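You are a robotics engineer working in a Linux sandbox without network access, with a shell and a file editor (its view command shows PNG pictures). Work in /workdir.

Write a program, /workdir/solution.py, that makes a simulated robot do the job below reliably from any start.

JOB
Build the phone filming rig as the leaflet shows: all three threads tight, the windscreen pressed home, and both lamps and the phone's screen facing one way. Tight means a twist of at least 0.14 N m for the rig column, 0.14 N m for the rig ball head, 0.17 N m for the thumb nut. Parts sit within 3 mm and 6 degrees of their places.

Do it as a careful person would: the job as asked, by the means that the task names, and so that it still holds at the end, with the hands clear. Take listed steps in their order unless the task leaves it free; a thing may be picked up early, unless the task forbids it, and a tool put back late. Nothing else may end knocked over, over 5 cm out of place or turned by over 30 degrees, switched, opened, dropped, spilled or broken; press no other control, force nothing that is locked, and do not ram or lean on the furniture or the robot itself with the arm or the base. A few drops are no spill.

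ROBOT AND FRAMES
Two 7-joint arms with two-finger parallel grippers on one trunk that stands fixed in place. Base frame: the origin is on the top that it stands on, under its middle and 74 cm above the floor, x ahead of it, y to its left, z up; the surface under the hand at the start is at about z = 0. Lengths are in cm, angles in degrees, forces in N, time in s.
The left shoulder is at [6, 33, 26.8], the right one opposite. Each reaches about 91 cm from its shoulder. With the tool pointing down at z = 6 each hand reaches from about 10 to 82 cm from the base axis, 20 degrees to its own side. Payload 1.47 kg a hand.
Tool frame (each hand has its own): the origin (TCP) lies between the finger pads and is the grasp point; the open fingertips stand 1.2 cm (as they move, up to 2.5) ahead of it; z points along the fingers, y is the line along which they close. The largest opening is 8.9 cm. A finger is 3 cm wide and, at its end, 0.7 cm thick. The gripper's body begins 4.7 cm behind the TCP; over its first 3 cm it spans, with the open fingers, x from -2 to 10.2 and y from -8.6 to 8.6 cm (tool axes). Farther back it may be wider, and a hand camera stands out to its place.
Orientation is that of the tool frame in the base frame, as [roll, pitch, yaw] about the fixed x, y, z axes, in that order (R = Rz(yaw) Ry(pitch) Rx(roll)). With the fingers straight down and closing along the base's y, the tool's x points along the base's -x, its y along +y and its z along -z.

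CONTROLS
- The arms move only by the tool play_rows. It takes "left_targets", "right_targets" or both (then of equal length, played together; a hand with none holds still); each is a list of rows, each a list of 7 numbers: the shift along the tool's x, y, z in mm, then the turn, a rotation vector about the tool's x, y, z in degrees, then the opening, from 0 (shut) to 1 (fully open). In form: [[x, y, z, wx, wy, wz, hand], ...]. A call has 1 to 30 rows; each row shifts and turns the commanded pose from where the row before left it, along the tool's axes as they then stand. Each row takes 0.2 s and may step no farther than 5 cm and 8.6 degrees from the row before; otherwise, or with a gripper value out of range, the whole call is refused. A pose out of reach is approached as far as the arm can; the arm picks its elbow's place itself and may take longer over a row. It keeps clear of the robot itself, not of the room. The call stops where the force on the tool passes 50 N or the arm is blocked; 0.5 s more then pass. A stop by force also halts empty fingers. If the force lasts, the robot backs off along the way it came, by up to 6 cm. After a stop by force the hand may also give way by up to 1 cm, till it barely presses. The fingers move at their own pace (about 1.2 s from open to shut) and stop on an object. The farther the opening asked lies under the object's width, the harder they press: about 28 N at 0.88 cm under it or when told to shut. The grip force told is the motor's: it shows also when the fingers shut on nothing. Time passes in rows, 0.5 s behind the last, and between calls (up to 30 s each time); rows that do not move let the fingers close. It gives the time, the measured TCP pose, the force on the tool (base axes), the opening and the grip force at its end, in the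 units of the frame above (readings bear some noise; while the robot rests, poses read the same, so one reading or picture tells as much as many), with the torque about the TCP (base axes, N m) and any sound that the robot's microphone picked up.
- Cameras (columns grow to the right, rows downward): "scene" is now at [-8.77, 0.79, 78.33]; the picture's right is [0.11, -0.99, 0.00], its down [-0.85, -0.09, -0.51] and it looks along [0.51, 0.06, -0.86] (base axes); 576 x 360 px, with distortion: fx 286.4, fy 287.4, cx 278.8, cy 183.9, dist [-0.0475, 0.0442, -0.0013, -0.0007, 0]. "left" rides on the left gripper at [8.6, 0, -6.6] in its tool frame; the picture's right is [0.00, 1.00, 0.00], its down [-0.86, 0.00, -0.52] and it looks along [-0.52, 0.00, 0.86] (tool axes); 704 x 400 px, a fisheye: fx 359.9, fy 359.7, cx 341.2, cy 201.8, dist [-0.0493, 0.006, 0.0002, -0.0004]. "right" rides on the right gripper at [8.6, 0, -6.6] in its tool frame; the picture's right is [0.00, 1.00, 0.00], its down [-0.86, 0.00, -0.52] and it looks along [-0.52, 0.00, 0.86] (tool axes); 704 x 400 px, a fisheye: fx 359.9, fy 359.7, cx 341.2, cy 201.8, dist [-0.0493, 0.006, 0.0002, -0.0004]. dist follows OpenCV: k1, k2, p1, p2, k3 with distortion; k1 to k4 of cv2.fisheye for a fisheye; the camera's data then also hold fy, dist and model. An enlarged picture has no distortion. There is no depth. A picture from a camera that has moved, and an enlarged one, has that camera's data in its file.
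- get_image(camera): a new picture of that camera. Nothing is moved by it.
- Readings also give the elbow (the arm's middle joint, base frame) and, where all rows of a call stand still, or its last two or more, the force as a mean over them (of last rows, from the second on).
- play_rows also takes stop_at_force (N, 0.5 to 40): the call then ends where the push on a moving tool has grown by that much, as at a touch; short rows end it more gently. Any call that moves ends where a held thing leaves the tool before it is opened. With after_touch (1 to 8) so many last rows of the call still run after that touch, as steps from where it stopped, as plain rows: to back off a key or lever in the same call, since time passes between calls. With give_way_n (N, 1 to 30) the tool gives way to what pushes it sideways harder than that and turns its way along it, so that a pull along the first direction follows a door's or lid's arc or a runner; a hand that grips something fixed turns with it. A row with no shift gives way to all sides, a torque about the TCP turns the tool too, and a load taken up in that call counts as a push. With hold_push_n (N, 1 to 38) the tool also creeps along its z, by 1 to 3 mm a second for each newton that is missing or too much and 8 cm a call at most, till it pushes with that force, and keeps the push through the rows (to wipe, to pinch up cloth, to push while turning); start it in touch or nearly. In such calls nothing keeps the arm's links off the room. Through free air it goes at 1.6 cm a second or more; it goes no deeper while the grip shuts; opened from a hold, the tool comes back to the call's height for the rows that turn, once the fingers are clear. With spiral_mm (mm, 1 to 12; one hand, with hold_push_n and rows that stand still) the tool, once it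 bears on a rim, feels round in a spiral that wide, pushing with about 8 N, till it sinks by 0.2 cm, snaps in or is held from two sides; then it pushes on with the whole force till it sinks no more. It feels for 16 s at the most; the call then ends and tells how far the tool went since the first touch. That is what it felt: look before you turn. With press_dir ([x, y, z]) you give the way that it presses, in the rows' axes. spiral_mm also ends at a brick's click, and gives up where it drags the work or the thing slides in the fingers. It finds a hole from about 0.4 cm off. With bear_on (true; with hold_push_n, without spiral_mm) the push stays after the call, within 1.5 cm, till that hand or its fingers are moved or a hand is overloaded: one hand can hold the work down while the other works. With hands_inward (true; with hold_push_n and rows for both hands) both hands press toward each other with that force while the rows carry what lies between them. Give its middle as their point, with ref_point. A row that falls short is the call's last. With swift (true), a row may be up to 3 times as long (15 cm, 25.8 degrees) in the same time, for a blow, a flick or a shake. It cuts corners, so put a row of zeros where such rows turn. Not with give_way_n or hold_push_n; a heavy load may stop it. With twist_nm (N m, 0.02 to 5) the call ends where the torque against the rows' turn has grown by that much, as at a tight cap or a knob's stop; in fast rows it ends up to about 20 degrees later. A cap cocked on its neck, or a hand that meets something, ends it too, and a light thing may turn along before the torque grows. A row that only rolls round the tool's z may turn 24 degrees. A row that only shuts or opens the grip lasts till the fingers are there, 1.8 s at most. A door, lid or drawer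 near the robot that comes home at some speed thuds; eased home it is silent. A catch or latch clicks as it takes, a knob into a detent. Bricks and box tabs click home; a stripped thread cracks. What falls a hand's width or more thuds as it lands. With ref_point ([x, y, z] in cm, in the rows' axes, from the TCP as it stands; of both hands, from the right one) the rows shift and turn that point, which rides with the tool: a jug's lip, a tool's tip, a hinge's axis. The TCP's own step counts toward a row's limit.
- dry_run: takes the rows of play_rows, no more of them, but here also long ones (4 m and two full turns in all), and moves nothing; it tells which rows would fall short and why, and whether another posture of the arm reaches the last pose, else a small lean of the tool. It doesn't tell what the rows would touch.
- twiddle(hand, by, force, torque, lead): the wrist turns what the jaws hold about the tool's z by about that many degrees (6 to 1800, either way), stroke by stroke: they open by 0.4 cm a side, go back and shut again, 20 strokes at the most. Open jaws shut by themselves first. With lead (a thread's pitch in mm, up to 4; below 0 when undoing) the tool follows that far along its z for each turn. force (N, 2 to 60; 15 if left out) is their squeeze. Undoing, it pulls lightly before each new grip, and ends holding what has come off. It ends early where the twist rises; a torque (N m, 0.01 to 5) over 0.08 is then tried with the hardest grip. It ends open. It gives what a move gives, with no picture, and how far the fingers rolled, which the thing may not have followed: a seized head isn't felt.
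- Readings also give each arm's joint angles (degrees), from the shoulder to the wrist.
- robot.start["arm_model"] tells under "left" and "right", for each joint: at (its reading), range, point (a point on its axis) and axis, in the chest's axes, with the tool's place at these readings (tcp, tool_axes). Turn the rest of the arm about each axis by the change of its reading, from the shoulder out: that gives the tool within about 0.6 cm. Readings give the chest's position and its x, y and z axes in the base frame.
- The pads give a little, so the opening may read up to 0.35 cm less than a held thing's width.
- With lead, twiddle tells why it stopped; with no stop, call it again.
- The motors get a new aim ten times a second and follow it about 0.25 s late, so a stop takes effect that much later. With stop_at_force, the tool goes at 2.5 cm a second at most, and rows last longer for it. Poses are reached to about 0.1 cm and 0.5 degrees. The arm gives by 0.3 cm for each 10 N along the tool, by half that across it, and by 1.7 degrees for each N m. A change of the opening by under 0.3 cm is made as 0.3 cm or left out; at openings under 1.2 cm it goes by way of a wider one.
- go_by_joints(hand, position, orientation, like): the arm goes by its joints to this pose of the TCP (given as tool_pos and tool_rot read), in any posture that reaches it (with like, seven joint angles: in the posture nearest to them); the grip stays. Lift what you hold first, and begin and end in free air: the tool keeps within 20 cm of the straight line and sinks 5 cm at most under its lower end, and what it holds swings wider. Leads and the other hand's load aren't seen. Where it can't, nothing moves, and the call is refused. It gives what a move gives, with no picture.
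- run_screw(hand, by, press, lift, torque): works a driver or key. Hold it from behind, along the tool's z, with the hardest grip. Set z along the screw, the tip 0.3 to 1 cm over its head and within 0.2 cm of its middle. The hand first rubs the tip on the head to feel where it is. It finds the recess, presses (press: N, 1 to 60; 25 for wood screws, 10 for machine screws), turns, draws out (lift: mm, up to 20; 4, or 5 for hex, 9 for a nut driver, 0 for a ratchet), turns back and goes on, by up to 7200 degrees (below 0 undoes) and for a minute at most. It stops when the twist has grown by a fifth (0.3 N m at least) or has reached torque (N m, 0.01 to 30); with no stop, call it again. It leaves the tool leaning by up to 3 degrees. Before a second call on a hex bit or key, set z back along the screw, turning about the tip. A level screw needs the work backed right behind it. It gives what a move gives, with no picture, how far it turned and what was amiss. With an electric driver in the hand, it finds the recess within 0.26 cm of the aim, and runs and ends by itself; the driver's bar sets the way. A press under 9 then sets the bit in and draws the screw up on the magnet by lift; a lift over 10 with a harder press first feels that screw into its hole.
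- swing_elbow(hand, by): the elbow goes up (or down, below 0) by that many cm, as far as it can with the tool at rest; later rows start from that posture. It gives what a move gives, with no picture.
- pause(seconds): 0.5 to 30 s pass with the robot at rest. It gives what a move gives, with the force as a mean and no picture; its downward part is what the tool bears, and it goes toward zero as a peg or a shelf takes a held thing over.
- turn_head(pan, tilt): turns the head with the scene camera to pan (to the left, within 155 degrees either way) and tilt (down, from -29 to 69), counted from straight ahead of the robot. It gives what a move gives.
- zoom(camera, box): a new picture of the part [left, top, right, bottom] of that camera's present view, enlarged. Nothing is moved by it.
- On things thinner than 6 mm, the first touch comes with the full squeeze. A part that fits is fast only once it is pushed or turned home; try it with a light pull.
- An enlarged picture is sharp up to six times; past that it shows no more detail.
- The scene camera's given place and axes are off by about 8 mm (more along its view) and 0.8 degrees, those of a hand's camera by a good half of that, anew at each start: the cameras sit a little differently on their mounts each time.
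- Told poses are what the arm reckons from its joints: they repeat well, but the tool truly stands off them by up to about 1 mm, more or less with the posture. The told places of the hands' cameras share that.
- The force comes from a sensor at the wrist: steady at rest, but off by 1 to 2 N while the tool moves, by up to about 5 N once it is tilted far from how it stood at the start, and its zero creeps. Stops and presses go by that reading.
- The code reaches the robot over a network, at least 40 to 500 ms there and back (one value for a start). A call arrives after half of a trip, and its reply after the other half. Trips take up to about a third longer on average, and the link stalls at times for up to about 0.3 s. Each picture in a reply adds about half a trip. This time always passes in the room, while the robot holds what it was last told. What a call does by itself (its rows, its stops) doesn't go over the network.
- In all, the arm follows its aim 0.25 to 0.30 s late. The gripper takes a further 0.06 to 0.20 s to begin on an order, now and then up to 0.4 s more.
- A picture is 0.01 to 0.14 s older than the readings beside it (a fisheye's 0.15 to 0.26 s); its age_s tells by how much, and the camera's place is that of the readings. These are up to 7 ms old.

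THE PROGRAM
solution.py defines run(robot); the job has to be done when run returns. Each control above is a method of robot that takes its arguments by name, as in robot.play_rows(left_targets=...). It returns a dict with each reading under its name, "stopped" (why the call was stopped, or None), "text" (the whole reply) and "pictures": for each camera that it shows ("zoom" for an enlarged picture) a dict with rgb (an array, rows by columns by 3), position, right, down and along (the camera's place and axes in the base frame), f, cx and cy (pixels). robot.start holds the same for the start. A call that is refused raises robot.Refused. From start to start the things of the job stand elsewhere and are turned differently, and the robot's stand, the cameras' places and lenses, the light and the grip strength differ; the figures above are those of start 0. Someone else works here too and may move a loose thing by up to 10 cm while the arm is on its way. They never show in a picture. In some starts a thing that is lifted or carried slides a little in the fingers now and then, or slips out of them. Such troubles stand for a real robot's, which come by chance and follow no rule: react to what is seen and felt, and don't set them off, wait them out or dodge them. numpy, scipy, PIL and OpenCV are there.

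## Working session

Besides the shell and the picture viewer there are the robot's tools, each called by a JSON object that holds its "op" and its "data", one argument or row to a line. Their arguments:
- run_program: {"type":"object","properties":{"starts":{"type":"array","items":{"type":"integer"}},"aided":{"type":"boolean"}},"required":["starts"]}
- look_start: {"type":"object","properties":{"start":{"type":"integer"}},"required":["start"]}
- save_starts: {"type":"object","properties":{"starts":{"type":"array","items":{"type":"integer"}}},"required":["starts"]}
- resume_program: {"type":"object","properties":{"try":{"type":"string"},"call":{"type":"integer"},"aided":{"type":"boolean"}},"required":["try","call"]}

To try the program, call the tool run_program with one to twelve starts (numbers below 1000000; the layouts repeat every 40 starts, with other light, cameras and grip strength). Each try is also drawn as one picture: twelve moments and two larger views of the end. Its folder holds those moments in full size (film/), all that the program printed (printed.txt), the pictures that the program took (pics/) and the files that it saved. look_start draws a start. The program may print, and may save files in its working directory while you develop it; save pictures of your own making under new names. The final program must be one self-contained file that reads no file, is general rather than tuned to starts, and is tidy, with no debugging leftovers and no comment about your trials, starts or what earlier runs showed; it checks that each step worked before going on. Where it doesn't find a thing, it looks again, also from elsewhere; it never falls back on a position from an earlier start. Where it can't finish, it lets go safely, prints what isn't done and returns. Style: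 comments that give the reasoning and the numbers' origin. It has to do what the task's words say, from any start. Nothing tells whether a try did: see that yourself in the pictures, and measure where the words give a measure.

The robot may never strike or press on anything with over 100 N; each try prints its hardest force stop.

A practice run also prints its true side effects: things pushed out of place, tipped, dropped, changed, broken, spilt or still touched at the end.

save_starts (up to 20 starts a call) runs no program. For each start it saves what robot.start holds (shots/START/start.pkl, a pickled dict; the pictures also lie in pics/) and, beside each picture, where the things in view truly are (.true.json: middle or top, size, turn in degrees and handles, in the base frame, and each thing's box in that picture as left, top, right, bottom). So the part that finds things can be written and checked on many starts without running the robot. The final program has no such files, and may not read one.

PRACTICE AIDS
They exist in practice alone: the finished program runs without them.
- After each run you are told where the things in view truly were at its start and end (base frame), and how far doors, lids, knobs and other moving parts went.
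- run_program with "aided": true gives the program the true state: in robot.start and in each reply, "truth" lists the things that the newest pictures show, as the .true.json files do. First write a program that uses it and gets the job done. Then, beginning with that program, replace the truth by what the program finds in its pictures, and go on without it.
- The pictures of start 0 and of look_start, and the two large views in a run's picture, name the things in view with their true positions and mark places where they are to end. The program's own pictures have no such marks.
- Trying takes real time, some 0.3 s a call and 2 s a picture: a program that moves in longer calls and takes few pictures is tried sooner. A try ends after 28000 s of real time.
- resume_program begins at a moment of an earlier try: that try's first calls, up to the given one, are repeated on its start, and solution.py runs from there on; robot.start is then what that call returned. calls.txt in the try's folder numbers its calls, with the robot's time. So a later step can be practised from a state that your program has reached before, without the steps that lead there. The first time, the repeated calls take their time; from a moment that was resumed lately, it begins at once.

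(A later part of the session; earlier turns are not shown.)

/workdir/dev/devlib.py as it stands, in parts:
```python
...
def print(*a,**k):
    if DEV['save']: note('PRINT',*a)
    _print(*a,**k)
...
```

View /workdir/dev/v.png

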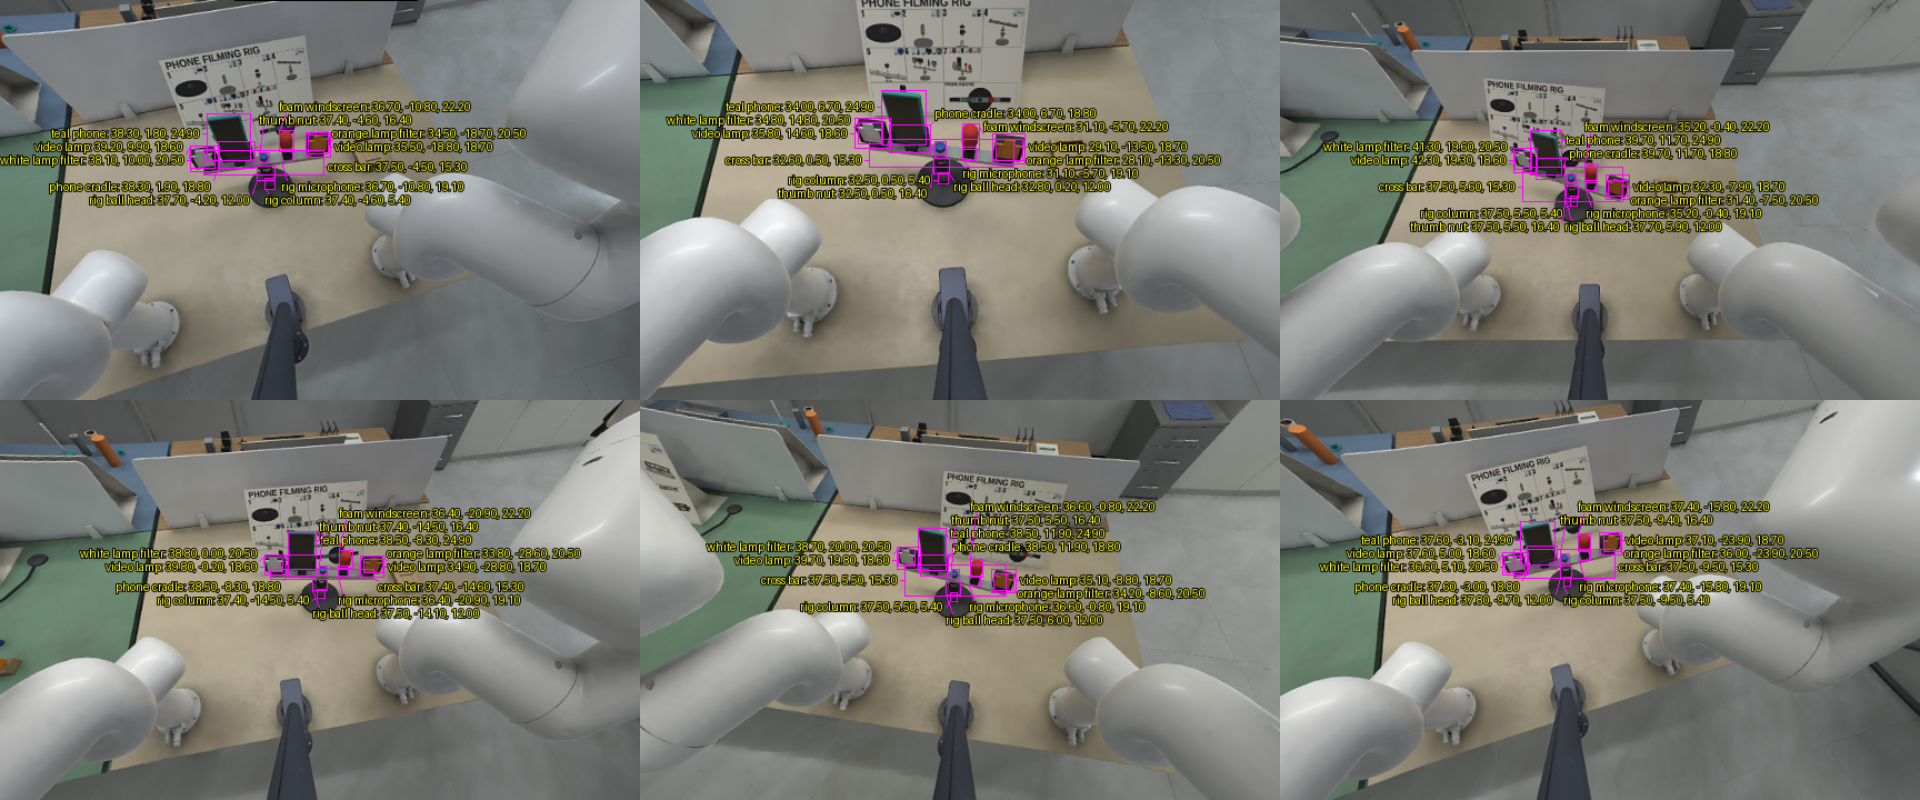

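View /workdir/runs/056_start7029/film.png

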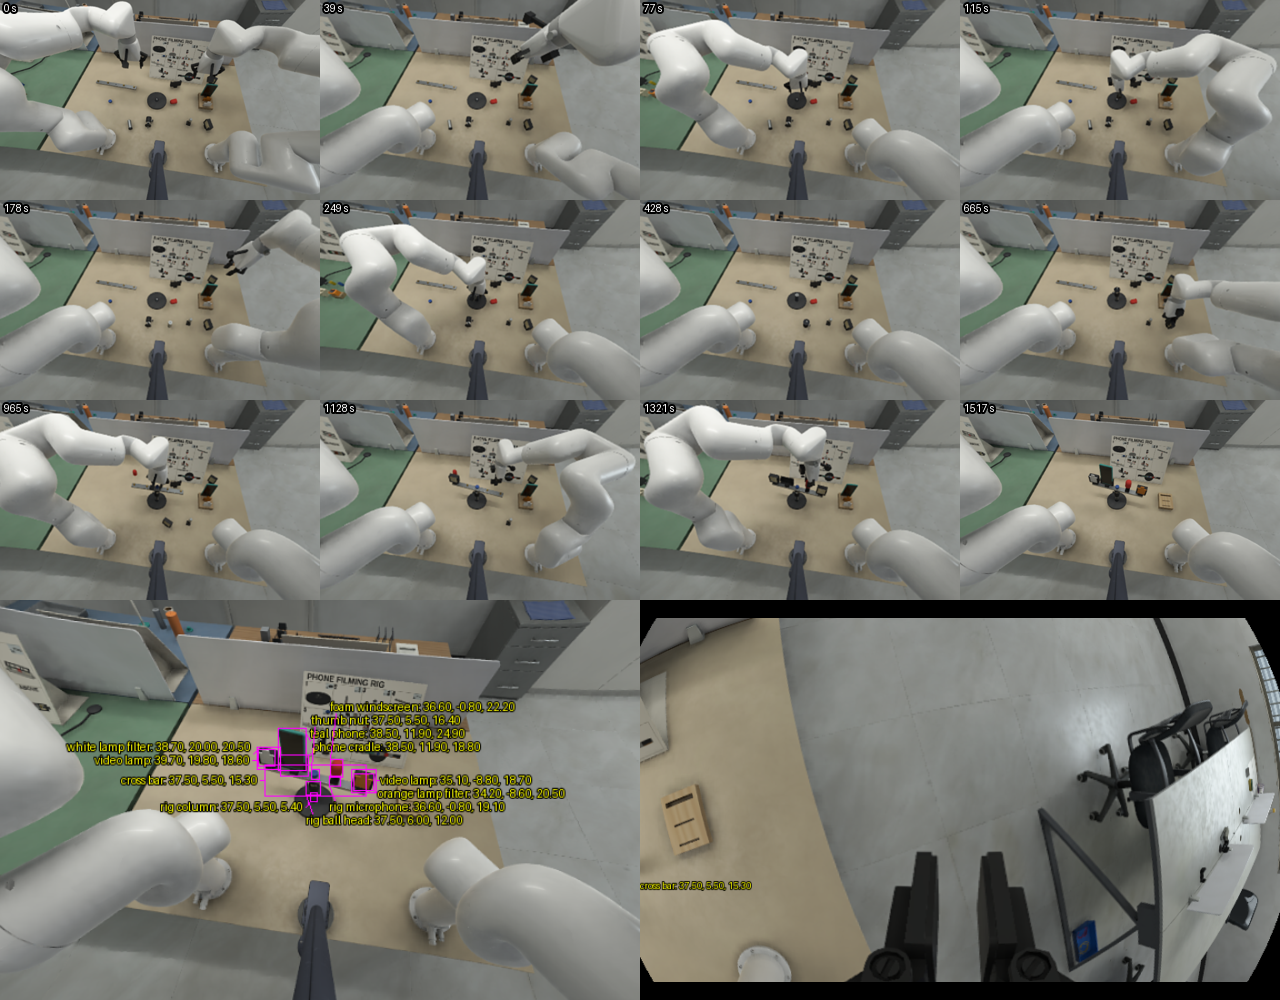

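{"op": "run_program", "data": {
  "starts": [8001,8006,8013,8020,8027,8038]
}}

```text
start 8001: the program ran to its end; ended at 1920 s after 1177 calls; force stops 0; side effects: none; picture: runs/057_start8001/film.png
truly, at the start (base frame, cm): cross bar middle [15.0, 16.9, 1.2], turned -88.0 degrees; video lamp middle [0.0, -46.8, 3.4], turned 61.0 degrees; white lamp filter middle [27.0, -44.0, 4.8], turned -90.0 degrees; video lamp middle [35.3, -32.3, 3.4], turned 59.0 degrees; orange lamp filter middle [31.0, -44.0, 4.8], turned -90.0 degrees; phone cradle middle [21.3, -46.6, 3.5], turned 171.0 degrees; teal phone middle [35.5, -44.0, 8.0], turned -90.0 degrees; rig microphone middle [32.3, 11.0, 3.8], turned 129.0 degrees; rig column middle [25.0, 20.2, 1.2], turned -43.0 degrees; rig ball head middle [41.5, -6.5, 1.9], turned -132.0 degrees; thumb nut middle [27.1, 10.9, 1.1], turned 125.0 degrees; foam windscreen middle [23.7, -25.5, 1.7], turned -25.0 degrees; leaflet middle [60.0, -11.1, 13.3], turned -88.0 degrees; weighted rig base middle [27.5, -9.5, 1.4], turned -90.0 degrees
truly, at the end (base frame, cm): cross bar middle [27.6, -9.5, 15.3], turned 85.0 degrees; video lamp middle [26.2, -23.9, 18.7], turned -96.0 degrees; white lamp filter middle [27.6, 5.1, 20.5], turned 85.0 degrees; video lamp middle [28.7, 5.0, 18.6], turned -96.0 degrees; orange lamp filter middle [25.1, -23.8, 20.5], turned -96.0 degrees; phone cradle middle [28.1, -3.1, 18.8], turned -96.0 degrees; teal phone middle [28.0, -3.1, 24.9], turned -96.0 degrees; rig microphone middle [27.0, -15.8, 19.1], turned 84.0 degrees; rig column middle [27.5, -9.5, 5.4], turned -38.0 degrees; rig ball head middle [27.2, -9.1, 12.0], turned 123.0 degrees; thumb nut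 middle [27.5, -9.5, 16.4], turned 18.0 degrees; foam windscreen middle [27.0, -15.8, 22.2], turned 48.0 degrees
The column is tight at 0.20 N m.
The ball head is tight at 0.22 N m.
Fitting the bar: the bar doesn't go into its seat.
While recovering: a pose is too close to something.
The nut is tight at 0.24 N m.
The rig is built.

start 8006: the program ran to its end; ended at 1800 s after 832 calls; force stops 0; side effects: none; picture: runs/057_start8006/film.png
truly, at the start (base frame, cm): cross bar middle [22.5, 9.0, 1.2], turned -90.0 degrees; video lamp middle [52.3, 8.4, 3.4], turned 52.0 degrees; white lamp filter middle [37.0, -29.0, 4.8], turned -90.0 degrees; video lamp middle [46.1, -14.0, 3.4], turned -5.0 degrees; orange lamp filter middle [41.0, -29.0, 4.8], turned -90.0 degrees; phone cradle middle [19.2, -21.8, 3.5], turned -132.0 degrees; teal phone middle [45.5, -29.0, 8.0], turned -90.0 degrees; rig microphone middle [34.2, -12.4, 3.8], turned -54.0 degrees; rig column middle [24.6, 30.1, 1.2], turned 41.0 degrees; rig ball head middle [45.9, 32.8, 1.9], turned 178.0 degrees; thumb nut middle [29.0, 18.3, 1.1], turned 51.0 degrees; foam windscreen middle [52.1, -20.1, 1.7], turned 43.0 degrees; leaflet middle [68.2, -1.0, 13.3], turned -90.0 degrees; weighted rig base middle [37.5, 5.5, 1.4], turned -90.0 degrees
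truly, at the end (base frame, cm): cross bar middle [37.5, 5.6, 15.3], turned -99.0 degrees; video lamp middle [39.7, 19.9, 18.6], turned -100.0 degrees; white lamp filter middle [38.6, 20.1, 20.5], turned -100.0 degrees; video lamp middle [34.9, -8.6, 18.7], turned -100.0 degrees; orange lamp filter middle [33.9, -8.4, 20.5], turned -99.0 degrees; phone cradle middle [38.5, 11.9, 18.8], turned -99.0 degrees; teal phone middle [38.5, 11.9, 24.9], turned -99.0 degrees; rig microphone middle [36.4, -0.7, 19.1], turned -100.0 degrees; rig column middle [37.5, 5.5, 5.4], turned -105.0 degrees; rig ball head middle [37.9, 5.6, 12.0], turned 6.0 degrees; thumb nut middle [37.5, 5.5, 16.4], turned -113.0 degrees; foam windscreen middle [36.4, -0.7, 22.2], turned -31.0 degrees
The column is tight at 0.22 N m.
The ball head is tight at 0.22 N m.
The nut is tight at 0.25 N m.
The rig is built.

start 8013: the program ran to its end; ended at 1505 s after 778 calls; force stops 0; side effects: none; picture: runs/057_start8013/film.png
truly, at the start (base frame, cm): cross bar middle [22.3, 16.6, 1.2], turned -96.0 degrees; video lamp middle [20.6, -12.1, 3.4], turned 65.0 degrees; white lamp filter middle [37.0, -39.0, 4.8], turned -90.0 degrees; video lamp middle [37.4, -27.4, 3.4], turned -36.0 degrees; orange lamp filter middle [41.0, -39.0, 4.8], turned -90.0 degrees; phone cradle middle [38.6, -46.6, 3.5], turned -24.0 degrees; teal phone middle [45.5, -39.0, 8.0], turned -90.0 degrees; rig microphone middle [49.2, -22.3, 3.8], turned 127.0 degrees; rig column middle [46.3, 28.0, 1.2], turned 93.0 degrees; rig ball head middle [54.7, 35.3, 1.9], turned 5.0 degrees; thumb nut middle [36.0, 11.7, 1.1], turned -146.0 degrees; foam windscreen middle [49.6, -12.6, 1.7], turned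 85.0 degrees; weighted rig base middle [37.5, -4.5, 1.4], turned -90.0 degrees; leaflet middle [68.4, 2.3, 13.3], turned -83.0 degrees
truly, at the end (base frame, cm): cross bar middle [37.4, -4.5, 15.3], turned -89.0 degrees; video lamp middle [37.0, 10.0, 18.6], turned -89.0 degrees; white lamp filter middle [35.9, 9.9, 20.5], turned -89.0 degrees; video lamp middle [37.6, -19.0, 18.7], turned -89.0 degrees; orange lamp filter middle [36.5, -18.9, 20.5], turned -89.0 degrees; phone cradle middle [37.3, 1.9, 18.8], turned -88.0 degrees; teal phone middle [37.3, 2.0, 24.9], turned -88.0 degrees; rig microphone middle [37.6, -10.9, 19.1], turned 91.0 degrees; rig column middle [37.5, -4.5, 5.4], turned -25.0 degrees; rig ball head middle [37.4, -4.0, 12.0], turned 110.0 degrees; thumb nut middle [37.5, -4.5, 16.4], turned 168.0 degrees; foam windscreen middle [37.6, -10.9, 22.2], turned -19.0 degrees
The column is tight at 0.22 N m.
The ball head is tight at 0.24 N m.
The nut is tight at 0.29 N m.
The rig is built.

start 8020: the program ran to its end; ended at 1728 s after 818 calls; force stops 0; side effects: none; picture: runs/057_start8020/film.png
truly, at the start (base frame, cm): cross bar middle [18.4, 19.2, 1.2], turned 161.0 degrees; video lamp middle [29.2, -54.3, 3.4], turned -153.0 degrees; white lamp filter middle [37.0, -39.0, 4.8], turned -90.0 degrees; video lamp middle [43.4, -23.6, 3.4], turned 180.0 degrees; orange lamp filter middle [41.0, -39.0, 4.8], turned -90.0 degrees; phone cradle middle [23.2, -29.2, 3.5], turned -89.0 degrees; teal phone middle [45.5, -39.0, 8.0], turned -90.0 degrees; rig microphone middle [23.5, -8.8, 3.8], turned 103.0 degrees; rig column middle [18.6, -15.6, 1.2], turned -40.0 degrees; rig ball head middle [49.7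, 14.0, 1.9], turned -146.0 degrees; thumb nut middle [51.5, 29.3, 1.1], turned 58.0 degrees; foam windscreen middle [55.1, -38.8, 1.7], turned 85.0 degrees; leaflet middle [67.1, 6.2, 13.3], turned -86.0 degrees; weighted rig base middle [37.5, -4.5, 1.4], turned -90.0 degrees
truly, at the end (base frame, cm): cross bar middle [37.5, -4.6, 15.3], turned 87.0 degrees; video lamp middle [36.6, -19.0, 18.7], turned -93.0 degrees; white lamp filter middle [37.1, 10.0, 20.5], turned -93.0 degrees; video lamp middle [38.1, 10.0, 18.7], turned -93.0 degrees; orange lamp filter middle [35.5, -18.9, 20.5], turned -93.0 degrees; phone cradle middle [37.8, 1.9, 18.8], turned -94.0 degrees; teal phone middle [37.9, 1.9, 24.9], turned -94.0 degrees; rig microphone middle [37.2, -10.9, 19.1], turned 87.0 degrees; rig column middle [37.4, -4.5, 5.4], turned 40.0 degrees; rig ball head middle [37.9, -4.6, 12.0], turned -15.0 degrees; thumb nut middle [37.4, -4.5, 16.4], turned 34.0 degrees; foam windscreen middle [37.2, -10.9, 22.2], turned -24.0 degrees
The column is tight at 0.21 N m.
The ball head is tight at 0.23 N m.
The nut is tight at 0.26 N m.
The rig is built.

start 8027: the program ran to its end; ended at 1713 s after 908 calls; force stops 0; side effects: none; picture: runs/057_start8027/film.png
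truly, at the start (base frame, cm): cross bar middle [19.4, 27.4, 1.2], turned -84.0 degrees; video lamp middle [53.3, -24.5, 3.4], turned 84.0 degrees; white lamp filter middle [37.0, -29.0, 4.8], turned -90.0 degrees; video lamp middle [36.7, -20.1, 3.4], turned 23.0 degrees; orange lamp filter middle [41.0, -29.0, 4.8], turned -90.0 degrees; phone cradle middle [25.1, -11.0, 3.5], turned 142.0 degrees; teal phone middle [45.5, -29.0, 8.0], turned -90.0 degrees; rig microphone middle [48.8, 8.6, 3.8], turned 22.0 degrees; rig column middle [52.8, 15.3, 1.2], turned 127.0 degrees; rig ball head middle [34.0, 31.6, 1.9], turned 99.0 degrees; thumb nut middle [45.1, 50.4, 1.1], turned 13.0 degrees; foam windscreen middle [52.6, -13.2, 1.7], turned -116.0 degrees; weighted rig base middle [37.5, 5.5, 1.4], turned -90.0 degrees; leaflet middle [68.9, -0.7, 13.3], turned -92.0 degrees
truly, at the end (base frame, cm): cross bar middle [37.5, 5.5, 15.3], turned 81.0 degrees; video lamp middle [35.0, -8.8, 18.7], turned -99.0 degrees; white lamp filter middle [38.5, 19.9, 20.5], turned -98.0 degrees; video lamp middle [39.6, 19.8, 18.6], turned -98.0 degrees; orange lamp filter middle [34.0, -8.6, 20.5], turned -99.0 degrees; phone cradle middle [38.5, 11.8, 18.8], turned -99.0 degrees; teal phone middle [38.5, 11.9, 24.9], turned -99.0 degrees; rig microphone middle [36.5, -0.8, 19.1], turned -9.0 degrees; rig column middle [37.5, 5.5, 5.4], turned 104.0 degrees; rig ball head middle [37.7, 5.1, 12.0], turned -61.0 degrees; thumb nut middle [37.5, 5.5, 16.4], turned -83.0 degrees; foam windscreen middle [36.5, -0.8, 22.2], turned 27.0 degrees
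The column is tight at 0.20 N m.
The ball head is tight at 0.23 N m.
Fitting the bar: a pose is too close to something.
The nut is tight at 0.20 N m.
The rig is built.

start 8038: the program ran to its end; ended at 1767 s after 926 calls; force stops 0; side effects: none; picture: runs/057_start8038/film.png
truly, at the start (base frame, cm): cross bar middle [24.6, 30.3, 1.2], turned 92.0 degrees; video lamp middle [17.9, -3.2, 3.4], turned 177.0 degrees; white lamp filter middle [37.0, -34.0, 4.8], turned -90.0 degrees; video lamp middle [50.1, -19.1, 3.4], turned -7.0 degrees; orange lamp filter middle [41.0, -34.0, 4.8], turned -90.0 degrees; phone cradle middle [17.8, -12.8, 3.5], turned 176.0 degrees; teal phone middle [45.5, -34.0, 8.0], turned -90.0 degrees; rig microphone middle [31.6, -16.9, 3.8], turned -104.0 degrees; rig column middle [37.1, 42.6, 1.2], turned -180.0 degrees; rig ball head middle [37.3, 30.3, 1.9], turned -110.0 degrees; thumb nut middle [30.4, 13.2, 1.1], turned -69.0 degrees; foam windscreen middle [56.8, -32.5, 1.7], turned 101.0 degrees; weighted rig base middle [37.5, 0.5, 1.4], turned -90.0 degrees; leaflet middle [65.4, 7.9, 13.3], turned -96.0 degrees
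truly, at the end (base frame, cm): cross bar middle [37.5, 0.7, 15.3], turned -103.0 degrees; video lamp middle [40.4, 14.8, 18.7], turned -103.0 degrees; white lamp filter middle [39.4, 15.1, 20.5], turned -103.0 degrees; video lamp middle [34.2, -13.4, 18.7], turned -103.0 degrees; orange lamp filter middle [33.1, -13.1, 20.5], turned -103.0 degrees; phone cradle middle [38.9, 6.9, 18.8], turned -102.0 degrees; teal phone middle [38.8, 6.9, 24.9], turned -102.0 degrees; rig microphone middle [36.1, -5.6, 19.1], turned -102.0 degrees; rig column middle [37.5, 0.7, 5.4], turned -48.0 degrees; rig ball head middle [37.9, 0.4, 12.0], turned -37.0 degrees; thumb nut middle [37.5, 0.7, 16.4], turned 132.0 degrees; foam windscreen middle [36.1, -5.6, 22.2], turned -67.0 degrees
The column is tight at 0.24 N m.
The ball head is tight at 0.25 N m.
The nut is tight at 0.22 N m.
The rig is built.
```

```bash
cd /workdir; cat > /tmp/ends.py <<'EOF'
import numpy as np
# bar, lamp, white, lamp, orange, cradle, phone, mic, column, nut, windscreen: x y z yaw
E={7003:"37.5 -4.5 15.3 83;35.5 -18.8 18.7 -97;38.1 10.0 20.5 -97;39.2 9.9 18.6 -97;34.5 -18.7 20.5 -97;38.3 1.9 18.8 -97;38.3 1.8 24.9 -97;36.7 -10.8 19.1 -7;37.4 -4.6 5.4 0;37.4 -4.6 16.4 0;36.7 -10.8 22.2 0",
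7010:"32.6 0.5 15.3 77;35.8 14.6 18.6 -104;34.8 14.8 20.5 -104;29.1 -13.5 18.7 -104;28.1 -13.3 20.5 -103;34.0 6.7 18.8 -103;34.0 6.7 24.9 -103;31.1 -5.7 19.1 -103;32.5 0.5 5.4 0;32.5 0.5 16.4 0;31.1 -5.7 22.2 0",
7018:"37.5 5.6 15.3 -110;42.3 19.3 18.6 -111;41.3 19.6 20.5 -111;32.3 -7.9 18.7 -110;31.4 -7.5 20.5 -110;39.7 11.7 18.8 -110;39.7 11.7 24.9 -110;35.2 -0.4 19.1 70;37.5 5.5 5.4 0;37.5 5.5 16.4 0;35.2 -0.4 22.2 0",
7024:"37.4 -14.6 15.3 80;39.8 -0.2 18.6 -100;38.8 0.0 20.5 80;34.9 -28.8 18.7 -100;33.8 -28.6 20.5 -100;38.5 -8.3 18.8 -100;38.5 -8.3 24.9 -101;36.4 -20.9 19.1 -10;37.4 -14.5 5.4 0;37.4 -14.5 16.4 0;36.4 -20.9 22.2 0",
7029:"37.5 5.5 15.3 81;39.7 19.8 18.6 -99;38.7 20.0 20.5 -99;35.1 -8.8 18.7 -99;34.2 -8.6 20.5 -99;38.5 11.9 18.8 -99;38.5 11.9 24.9 -99;36.6 -0.8 19.1 -9;37.5 5.5 5.4 0;37.5 5.5 16.4 0;36.6 -0.8 22.2 0",
7036:"37.5 -9.5 15.3 89;37.1 -23.9 18.7 -90;36.6 5.1 20.5 -91;37.6 5.0 18.6 -91;36.0 -23.9 20.5 -90;37.6 -3.0 18.8 -91;37.6 -3.1 24.9 -91;37.4 -15.8 19.1 -1;37.5 -9.5 5.4 0;37.5 -9.4 16.4 0;37.4 -15.8 22.2 0",
8001:"27.6 -9.5 15.3 85;26.2 -23.9 18.7 -96;27.6 5.1 20.5 85;28.7 5.0 18.6 -96;25.1 -23.8 20.5 -96;28.1 -3.1 18.8 -96;28.0 -3.1 24.9 -96;27.0 -15.8 19.1 84;27.5 -9.5 5.4 0;27.5 -9.5 16.4 0;27.0 -15.8 22.2 0",
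8006:"37.5 5.6 15.3 -99;39.7 19.9 18.6 -100;38.6 20.1 20.5 -100;34.9 -8.6 18.7 -100;33.9 -8.4 20.5 -99;38.5 11.9 18.8 -99;38.5 11.9 24.9 -99;36.4 -0.7 19.1 -100;37.5 5.5 5.4 0;37.5 5.5 16.4 0;36.4 -0.7 22.2 0",
8013:"37.4 -4.5 15.3 -89;37.0 10.0 18.6 -89;35.9 9.9 20.5 -89;37.6 -19.0 18.7 -89;36.5 -18.9 20.5 -89;37.3 1.9 18.8 -88;37.3 2.0 24.9 -88;37.6 -10.9 19.1 91;37.5 -4.5 5.4 0;37.5 -4.5 16.4 0;37.6 -10.9 22.2 0",
8020:"37.5 -4.6 15.3 87;36.6 -19.0 18.7 -93;37.1 10.0 20.5 -93;38.1 10.0 18.7 -93;35.5 -18.9 20.5 -93;37.8 1.9 18.8 -94;37.9 1.9 24.9 -94;37.2 -10.9 19.1 87;37.4 -4.5 5.4 0;37.4 -4.5 16.4 0;37.2 -10.9 22.2 0",
8027:"37.5 5.5 15.3 81;35.0 -8.8 18.7 -99;38.5 19.9 20.5 -98;39.6 19.8 18.6 -98;34.0 -8.6 20.5 -99;38.5 11.8 18.8 -99;38.5 11.9 24.9 -99;36.5 -0.8 19.1 -9;37.5 5.5 5.4 0;37.5 5.5 16.4 0;36.5 -0.8 22.2 0",
8038:"37.5 0.7 15.3 -103;40.4 14.8 18.7 -103;39.4 15.1 20.5 -103;34.2 -13.4 18.7 -103;33.1 -13.1 20.5 -103;38.9 6.9 18.8 -102;38.8 6.9 24.9 -102;36.1 -5.6 19.1 -102;37.5 0.7 5.4 0;37.5 0.7 16.4 0;36.1 -5.6 22.2 0"}
want=np.array([[0,0,15.35],[-14.5,-.15,18.7],[-14.5,-1.2,20.55],[14.5,-.15,18.7],[14.5,-1.2,20.55],[-6.4,.05,18.85],[-6.4,0,24.95],[6.4,0,19.15],[0,0,5.35],[0,0,16.4],[6.4,0,22.2]])
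for n,s in E.items():
    A=np.array([r.split() for r in s.split(';')],float)
    if A[1,1]<A[3,1]: A[[1,3]]=A[[3,1]]
    d=A[3,:2]-A[1,:2]; a=np.arctan2(d[1],d[0]); R=np.array([[np.cos(a),-np.sin(a)],[np.sin(a),np.cos(a)]])
    L=np.c_[(A[:,:2]-A[0,:2])@R,A[:,2]]; f=A[[1,3,5,6],3]
    print(n,'worst offset %.1f mm'%(10*np.linalg.norm(L-want,axis=1).max()),'facing spread %.0f deg'%np.ptp(f),'off the bar %.1f deg'%abs(f-np.degrees(a)).max())
EOF
python /tmp/ends.py; md5sum solution.py dev/final_v6.py runs/057_start8001/solution.py; python - <<'EOF'
import cv2,numpy as np,glob
ims=[cv2.imread(f)[600:1000,:640] for f in sorted(glob.glob('runs/057_start*/film.png'))]
cv2.imwrite('dev/v.png',np.vstack([np.hstack(ims[:3]),np.hstack(ims[3:])]))
EOF
grep -n zoom runs/057_start8001/calls.txt | awk '{printf "%s(%s) ", $1,$2}' | cut -c1-2500; echo; grep -n twiddle runs/057_start8001/calls.txt runs/056_start7029/calls.txt
```

```text
7003 worst offset 1.5 mm facing spread 0 deg off the bar 0.3 deg
7010 worst offset 1.4 mm facing spread 1 deg off the bar 0.6 deg
7018 worst offset 1.3 mm facing spread 1 deg off the bar 0.8 deg
7024 worst offset 1.8 mm facing spread 1 deg off the bar 1.3 deg
7029 worst offset 2.0 mm facing spread 0 deg off the bar 0.1 deg
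7036 worst offset 1.3 mm facing spread 1 deg off the bar 1.0 deg
8001 worst offset 1.6 mm facing spread 0 deg off the bar 1.1 deg
8006 worst offset 1.3 mm facing spread 1 deg off the bar 0.6 deg
8013 worst offset 1.3 mm facing spread 1 deg off the bar 0.8 deg
8020 worst offset 1.5 mm facing spread 1 deg off the bar 1.0 deg
8027 worst offset 1.7 mm facing spread 1 deg off the bar 1.1 deg
8038 worst offset 1.6 mm facing spread 1 deg off the bar 0.6 deg
21bf9e64cb3dcfb70bce050f947850e8  solution.py
21bf9e64cb3dcfb70bce050f947850e8  dev/final_v6.py
21bf9e64cb3dcfb70bce050f947850e8  runs/057_start8001/solution.py
8:8(11.4) 11:11(14.6) 15:15(18.9) 18:18(21.4) 24:24(29.6) 27:27(32.7) 31:31(37.0) 34:34(39.5) 40:40(52.4) 43:43(56.9) 46:46(61.3) 49:49(63.7) 52:52(68.2) 55:55(72.6) 58:58(76.9) 61:61(80.0) 67:67(91.7) 70:70(96.9) 73:73(101.3) 76:76(103.9) 79:79(108.3) 82:82(112.7) 85:85(116.8) 88:88(119.4) 92:92(139.7) 96:96(149.9) 102:102(155.4) 108:108(166.3) 116:116(178.1) 124:124(193.3) 127:127(198.2) 133:133(204.1) 137:137(209.4) 140:140(212.6) 144:144(216.8) 175:175(333.6) 182:182(347.3) 186:186(352.7) 192:192(358.7) 196:196(366.4) 204:204(378.3) 212:212(393.5) 216:216(399.5) 222:222(405.9) 227:227(412.0) 230:230(415.2) 234:234(420.1) 265:265(544.0) 272:272(560.3) 276:276(565.6) 282:282(571.0) 287:287(577.5) 295:295(589.2) 301:301(601.6) 305:305(607.8) 311:311(613.7) 316:316(619.9) 324:324(630.8) 330:330(641.5) 333:333(646.6) 339:339(652.2) 343:343(656.8) 351:351(668.2) 359:359(681.6) 363:363(686.9) 369:369(693.2) 374:374(700.2) 382:382(711.8) 390:390(728.2) 396:396(734.0) 401:401(741.2) 409:409(753.0) 414:414(760.5) 418:418(765.5) 424:424(771.0) 430:430(781.4) 438:438(792.8) 446:446(806.3) 449:449(811.6) 455:455(817.4) 459:459(822.9) 462:462(826.1) 466:466(830.5) 476:476(842.2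) 491:491(858.5) 501:501(869.4) 511:511(880.6) 526:526(896.7) 536:536(907.8) 546:546(919.1) 556:556(930.4) 571:571(946.6) 586:586(978.1) 589:589(980.8) 592:592(984.4) 599:599(1008.3) 602:602(1012.2) 605:605(1016.0) 612:612(1041.4) 616:616(1046.6) 622:622(1052.3) 627:627(1058.5) 639:639(1079.8) 642:642(1082.8) 645:645(1085.4) 649:649(1091.3) 652:652(1095.6) 658:658(1100.9) 663:663(1109.1) 666:666(1112.2) 669:669(1115.3) 680:680(1134.0) 688:688(1148.3) 691:691(1152.7) 697:697(1158.0) 702:702(1164.6) 705:705(1167.1) 709:709(1170.7) 828:828(1409.9) 830:830(1411.1) 838:838(1424.7) 844:844(1435.0) 850:850(1441.8) 855:855(1450.6) 858:858(1453.7) 862:862(1457.9) 873:873(1476.6) 879:879(1485.8) 883:883(1491.2) 889:889(1496.7) 895:895(1507.7) 899:899(1512.0) 902:902(1514.4) 913:913(1532.8) 920:920(1546.7) 923:923(1550.9) 929:929(1556.7) 934:934(1565.2) 938:938(1570.1) 942:942(1574.1) 953:953(1593.0) 959:959(1603.7) 963:963(1609.2) 969:969(1615.2) 974:974(1622.7) 978:978(1628.5) 983:983(1633.0) 999:999(1656.1) 1007:1007(1672.1) 1010:1010(1676.3) 1016:1016(1682.0) 1022:1022(1692.3) 1026:1026(1697.3) 1030:1030(1700.8) 1048:1048(1735.2) 1054:1054(1745.3) 1057:1057(1749.5) 1063:1063(1755.0) 1069:1069(1764.3) 1073:1073(1769.2) 1077:1077(1772.6) 1078:1078(1772.7) 1090:1090(1797.9) 1096:1096(1805.5) 1100:1100(1

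runs/057_start8001/calls.txt:164:164 321.6 s twiddle
runs/057_start8001/calls.txt:254:254 531.4 s twiddle
runs/057_start8001/calls.txt:733:733 1273.7 s twiddle
runs/057_start8001/calls.txt:734:734 1320.1 s twiddle
runs/056_start7029/calls.txt:169:169 323.8 s twiddle
runs/056_start7029/calls.txt:284:284 566.3 s twiddle
runs/056_start7029/calls.txt:518:518 964.7 s twiddle
runs/056_start7029/calls.txt:519:519 1011.8 s twiddle
```

View /workdir/dev/v.png

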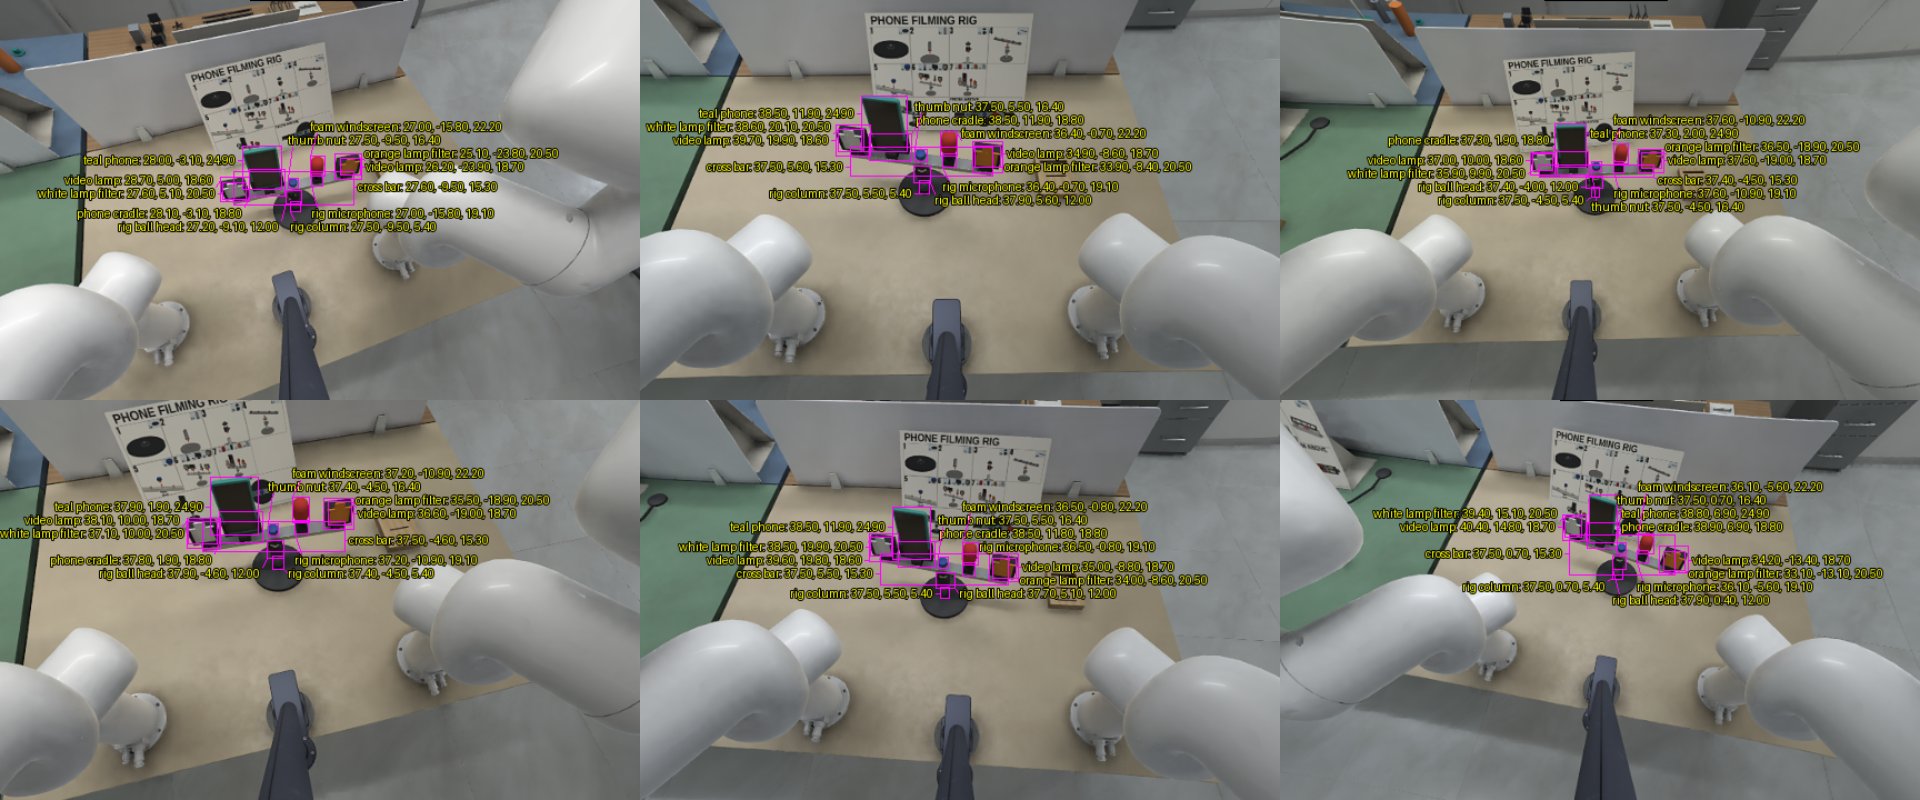

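```bash
cd /workdir; grep zoom runs/056_start7029/calls.txt | awk '$1>290 && $1<440{printf "%s(%s) ", $1,$2}'; echo; ls runs/057_start8001/pics | grep png | awk -F_ '$1>440&&$1<680' | tr '\n' ' '; echo; ls runs/056_start7029/pics | grep png | awk -F_ '$1>290&&$1<480' | tr '\n' ' '; echo; grep zoom runs/056_start7010/calls.txt | awk '$1>600 && $1<800{printf "%s(%s) ", $1,$2}'; echo;  ls runs/056_start7010/pics | grep png | awk -F_ '$1>600&&$1<850' | tr '\n' ' '
```

```text
295(578.1) 299(585.1) 303(591.1) 309(597.8) 314(604.5) 322(614.4) 330(626.5) 335(632.9) 338(635.7) 341(638.2) 347(652.0) 351(657.2) 357(663.1) 362(669.9) 370(680.8) 379(703.0) 383(709.0) 389(714.4) 394(724.0) 402(734.9) 409(747.3) 413(752.2) 419(758.6) 425(766.4) 433(777.4) 
444_zoom.png 452_zoom.png 457_zoom.png 461_zoom.png 467_zoom.png 475_zoom.png 483_zoom.png 491_zoom.png 494_zoom.png 501_zoom.png 505_zoom.png 508_zoom.png 512_zoom.png 522_zoom.png 538_zoom.png 548_zoom.png 558_zoom.png 573_zoom.png 584_zoom.png 594_zoom.png 604_zoom.png 619_zoom.png 635_zoom.png 638_zoom.png 641_zoom.png 649_zoom.png 652_zoom.png 655_zoom.png 662_zoom.png 666_zoom.png 672_zoom.png 678_zoom.png 
291_zoom.png 295_zoom.png 299_zoom.png 334_zoom.png 338_zoom.png 342_zoom.png 349_zoom.png 354_zoom.png 362_zoom.png 370_zoom.png 376_zoom.png 379_zoom.png 382_zoom.png 388_zoom.png 392_zoom.png 398_zoom.png 404_zoom.png 412_zoom.png 422_zoom.png 426_zoom.png 432_zoom.png 437_zoom.png 445_zoom.png 453_zoom.png 457_zoom.png 463_zoom.png 470_zoom.png 478_zoom.png 
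602(1249.5) 605(1252.7) 608(1255.9) 612(1274.4) 616(1280.1) 622(1286.8) 627(1294.2) 635(1306.3) 644(1342.8) 647(1347.5) 655(1361.6) 661(1371.2) 669(1383.4) 677(1398.5) 681(1405.3) 687(1411.7) 691(1418.3) 695(1422.7) 698(1425.5) 709(1445.6) 715(1460.0) 719(1466.0) 725(1472.5) 730(1481.7) 734(1486.5) 738(1491.1) 749(1512.3) 755(1524.1) 759(1530.1) 765(1537.2) 770(1545.6) 773(1550.8) 777(1555.7) 792(1579.6) 798(1592.3) 
601_zoom.png 607_zoom.png 612_zoom.png 615_zoom.png 619_zoom.png 631_zoom.png 636_zoom.png 640_zoom.png 646_zoom.png 653_zoom.png 656_zoom.png 659_zoom.png 664_zoom.png 668_zoom.png 674_zoom.png 679_zoom.png 687_zoom.png 697_zoom.png 700_zoom.png 708_zoom.png 714_zoom.png 722_zoom.png 730_zoom.png 734_zoom.png 741_zoom.png 745_zoom.png 749_zoom.png 752_zoom.png 763_zoom.png 769_zoom.png 773_zoom.png 779_zoom.png 784_zoom.png 789_zoom.png 793_zoom.png 804_zoom.png 810_zoom.png 814_zoom.png 820_zoom.png 825_zoom.png 828_zoom.png 832_zoom.png 848_zoom.png 
```

```bash
cd /workdir; A=runs/057_start8001/pics; B=runs/056_start7029/pics; C=runs/056_start7010/pics; python - <<EOF
import cv2,numpy as np
F=['$A/%d_zoom.png'%n for n in (501,512,522,584,619,635)]+['$B/%d_zoom.png'%n for n in (342,349,354,362,370,376)]+['$C/%d_zoom.png'%n for n in (636,640,646,653,656,664)]
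ims=[]
for f in F:
    im=cv2.imread(f); im=(255*(im/255.)**0.75).astype(np.uint8); s=320/max(im.shape[:2]); im=cv2.resize(im,None,fx=s,fy=s,interpolation=cv2.INTER_AREA); c=np.zeros((320,320,3),np.uint8); c[:im.shape[0],:im.shape[1]]=im[:320,:320]; cv2.putText(c,f[14:18]+' '+f[-12:-9],(4,16),0,.5,(0,255,255),1); ims.append(c)
cv2.imwrite('dev/v.png',np.vstack([np.hstack(ims[i:i+6]) for i in range(0,18,6)]))
EOF
```

```text
(no output)
```

View /workdir/dev/v.png

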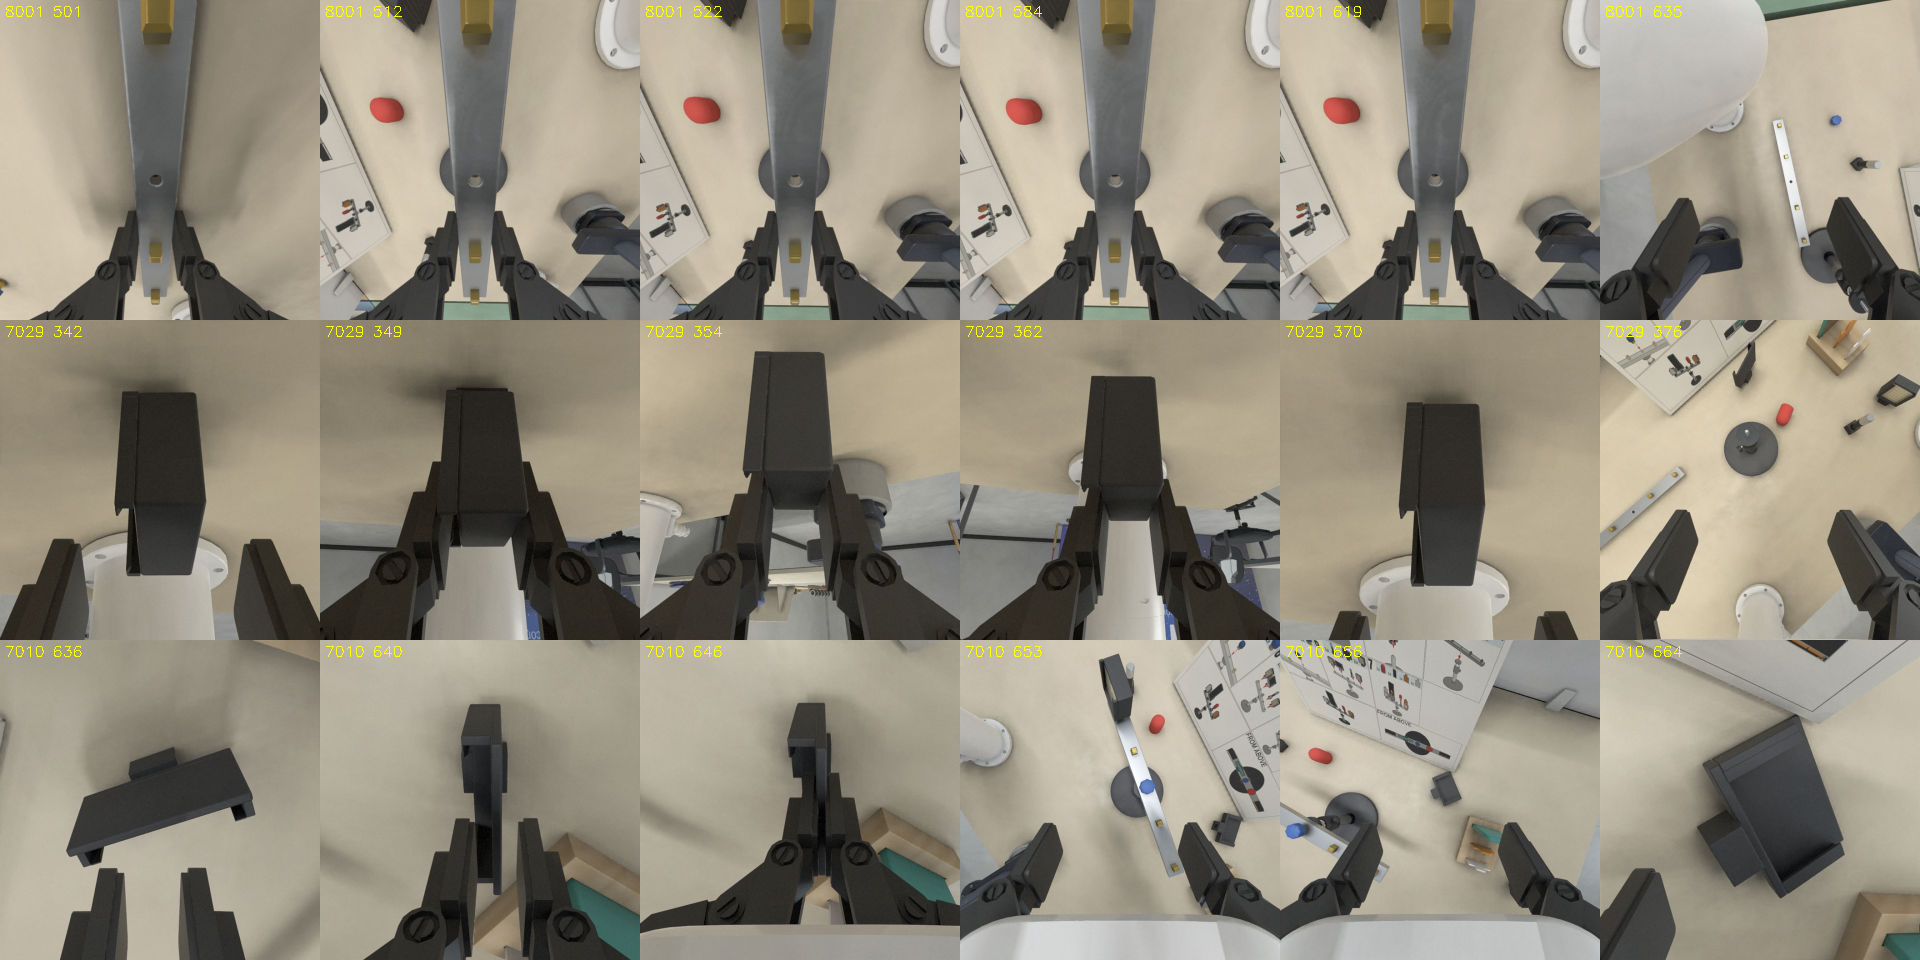

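```bash
cd /workdir
cmp solution.py runs/057_start8038/solution.py && echo "solution.py is the version that was tried"; grep -c "open(\|pickle\|truth" solution.py
```

```text
solution.py is the version that was tried
0
```

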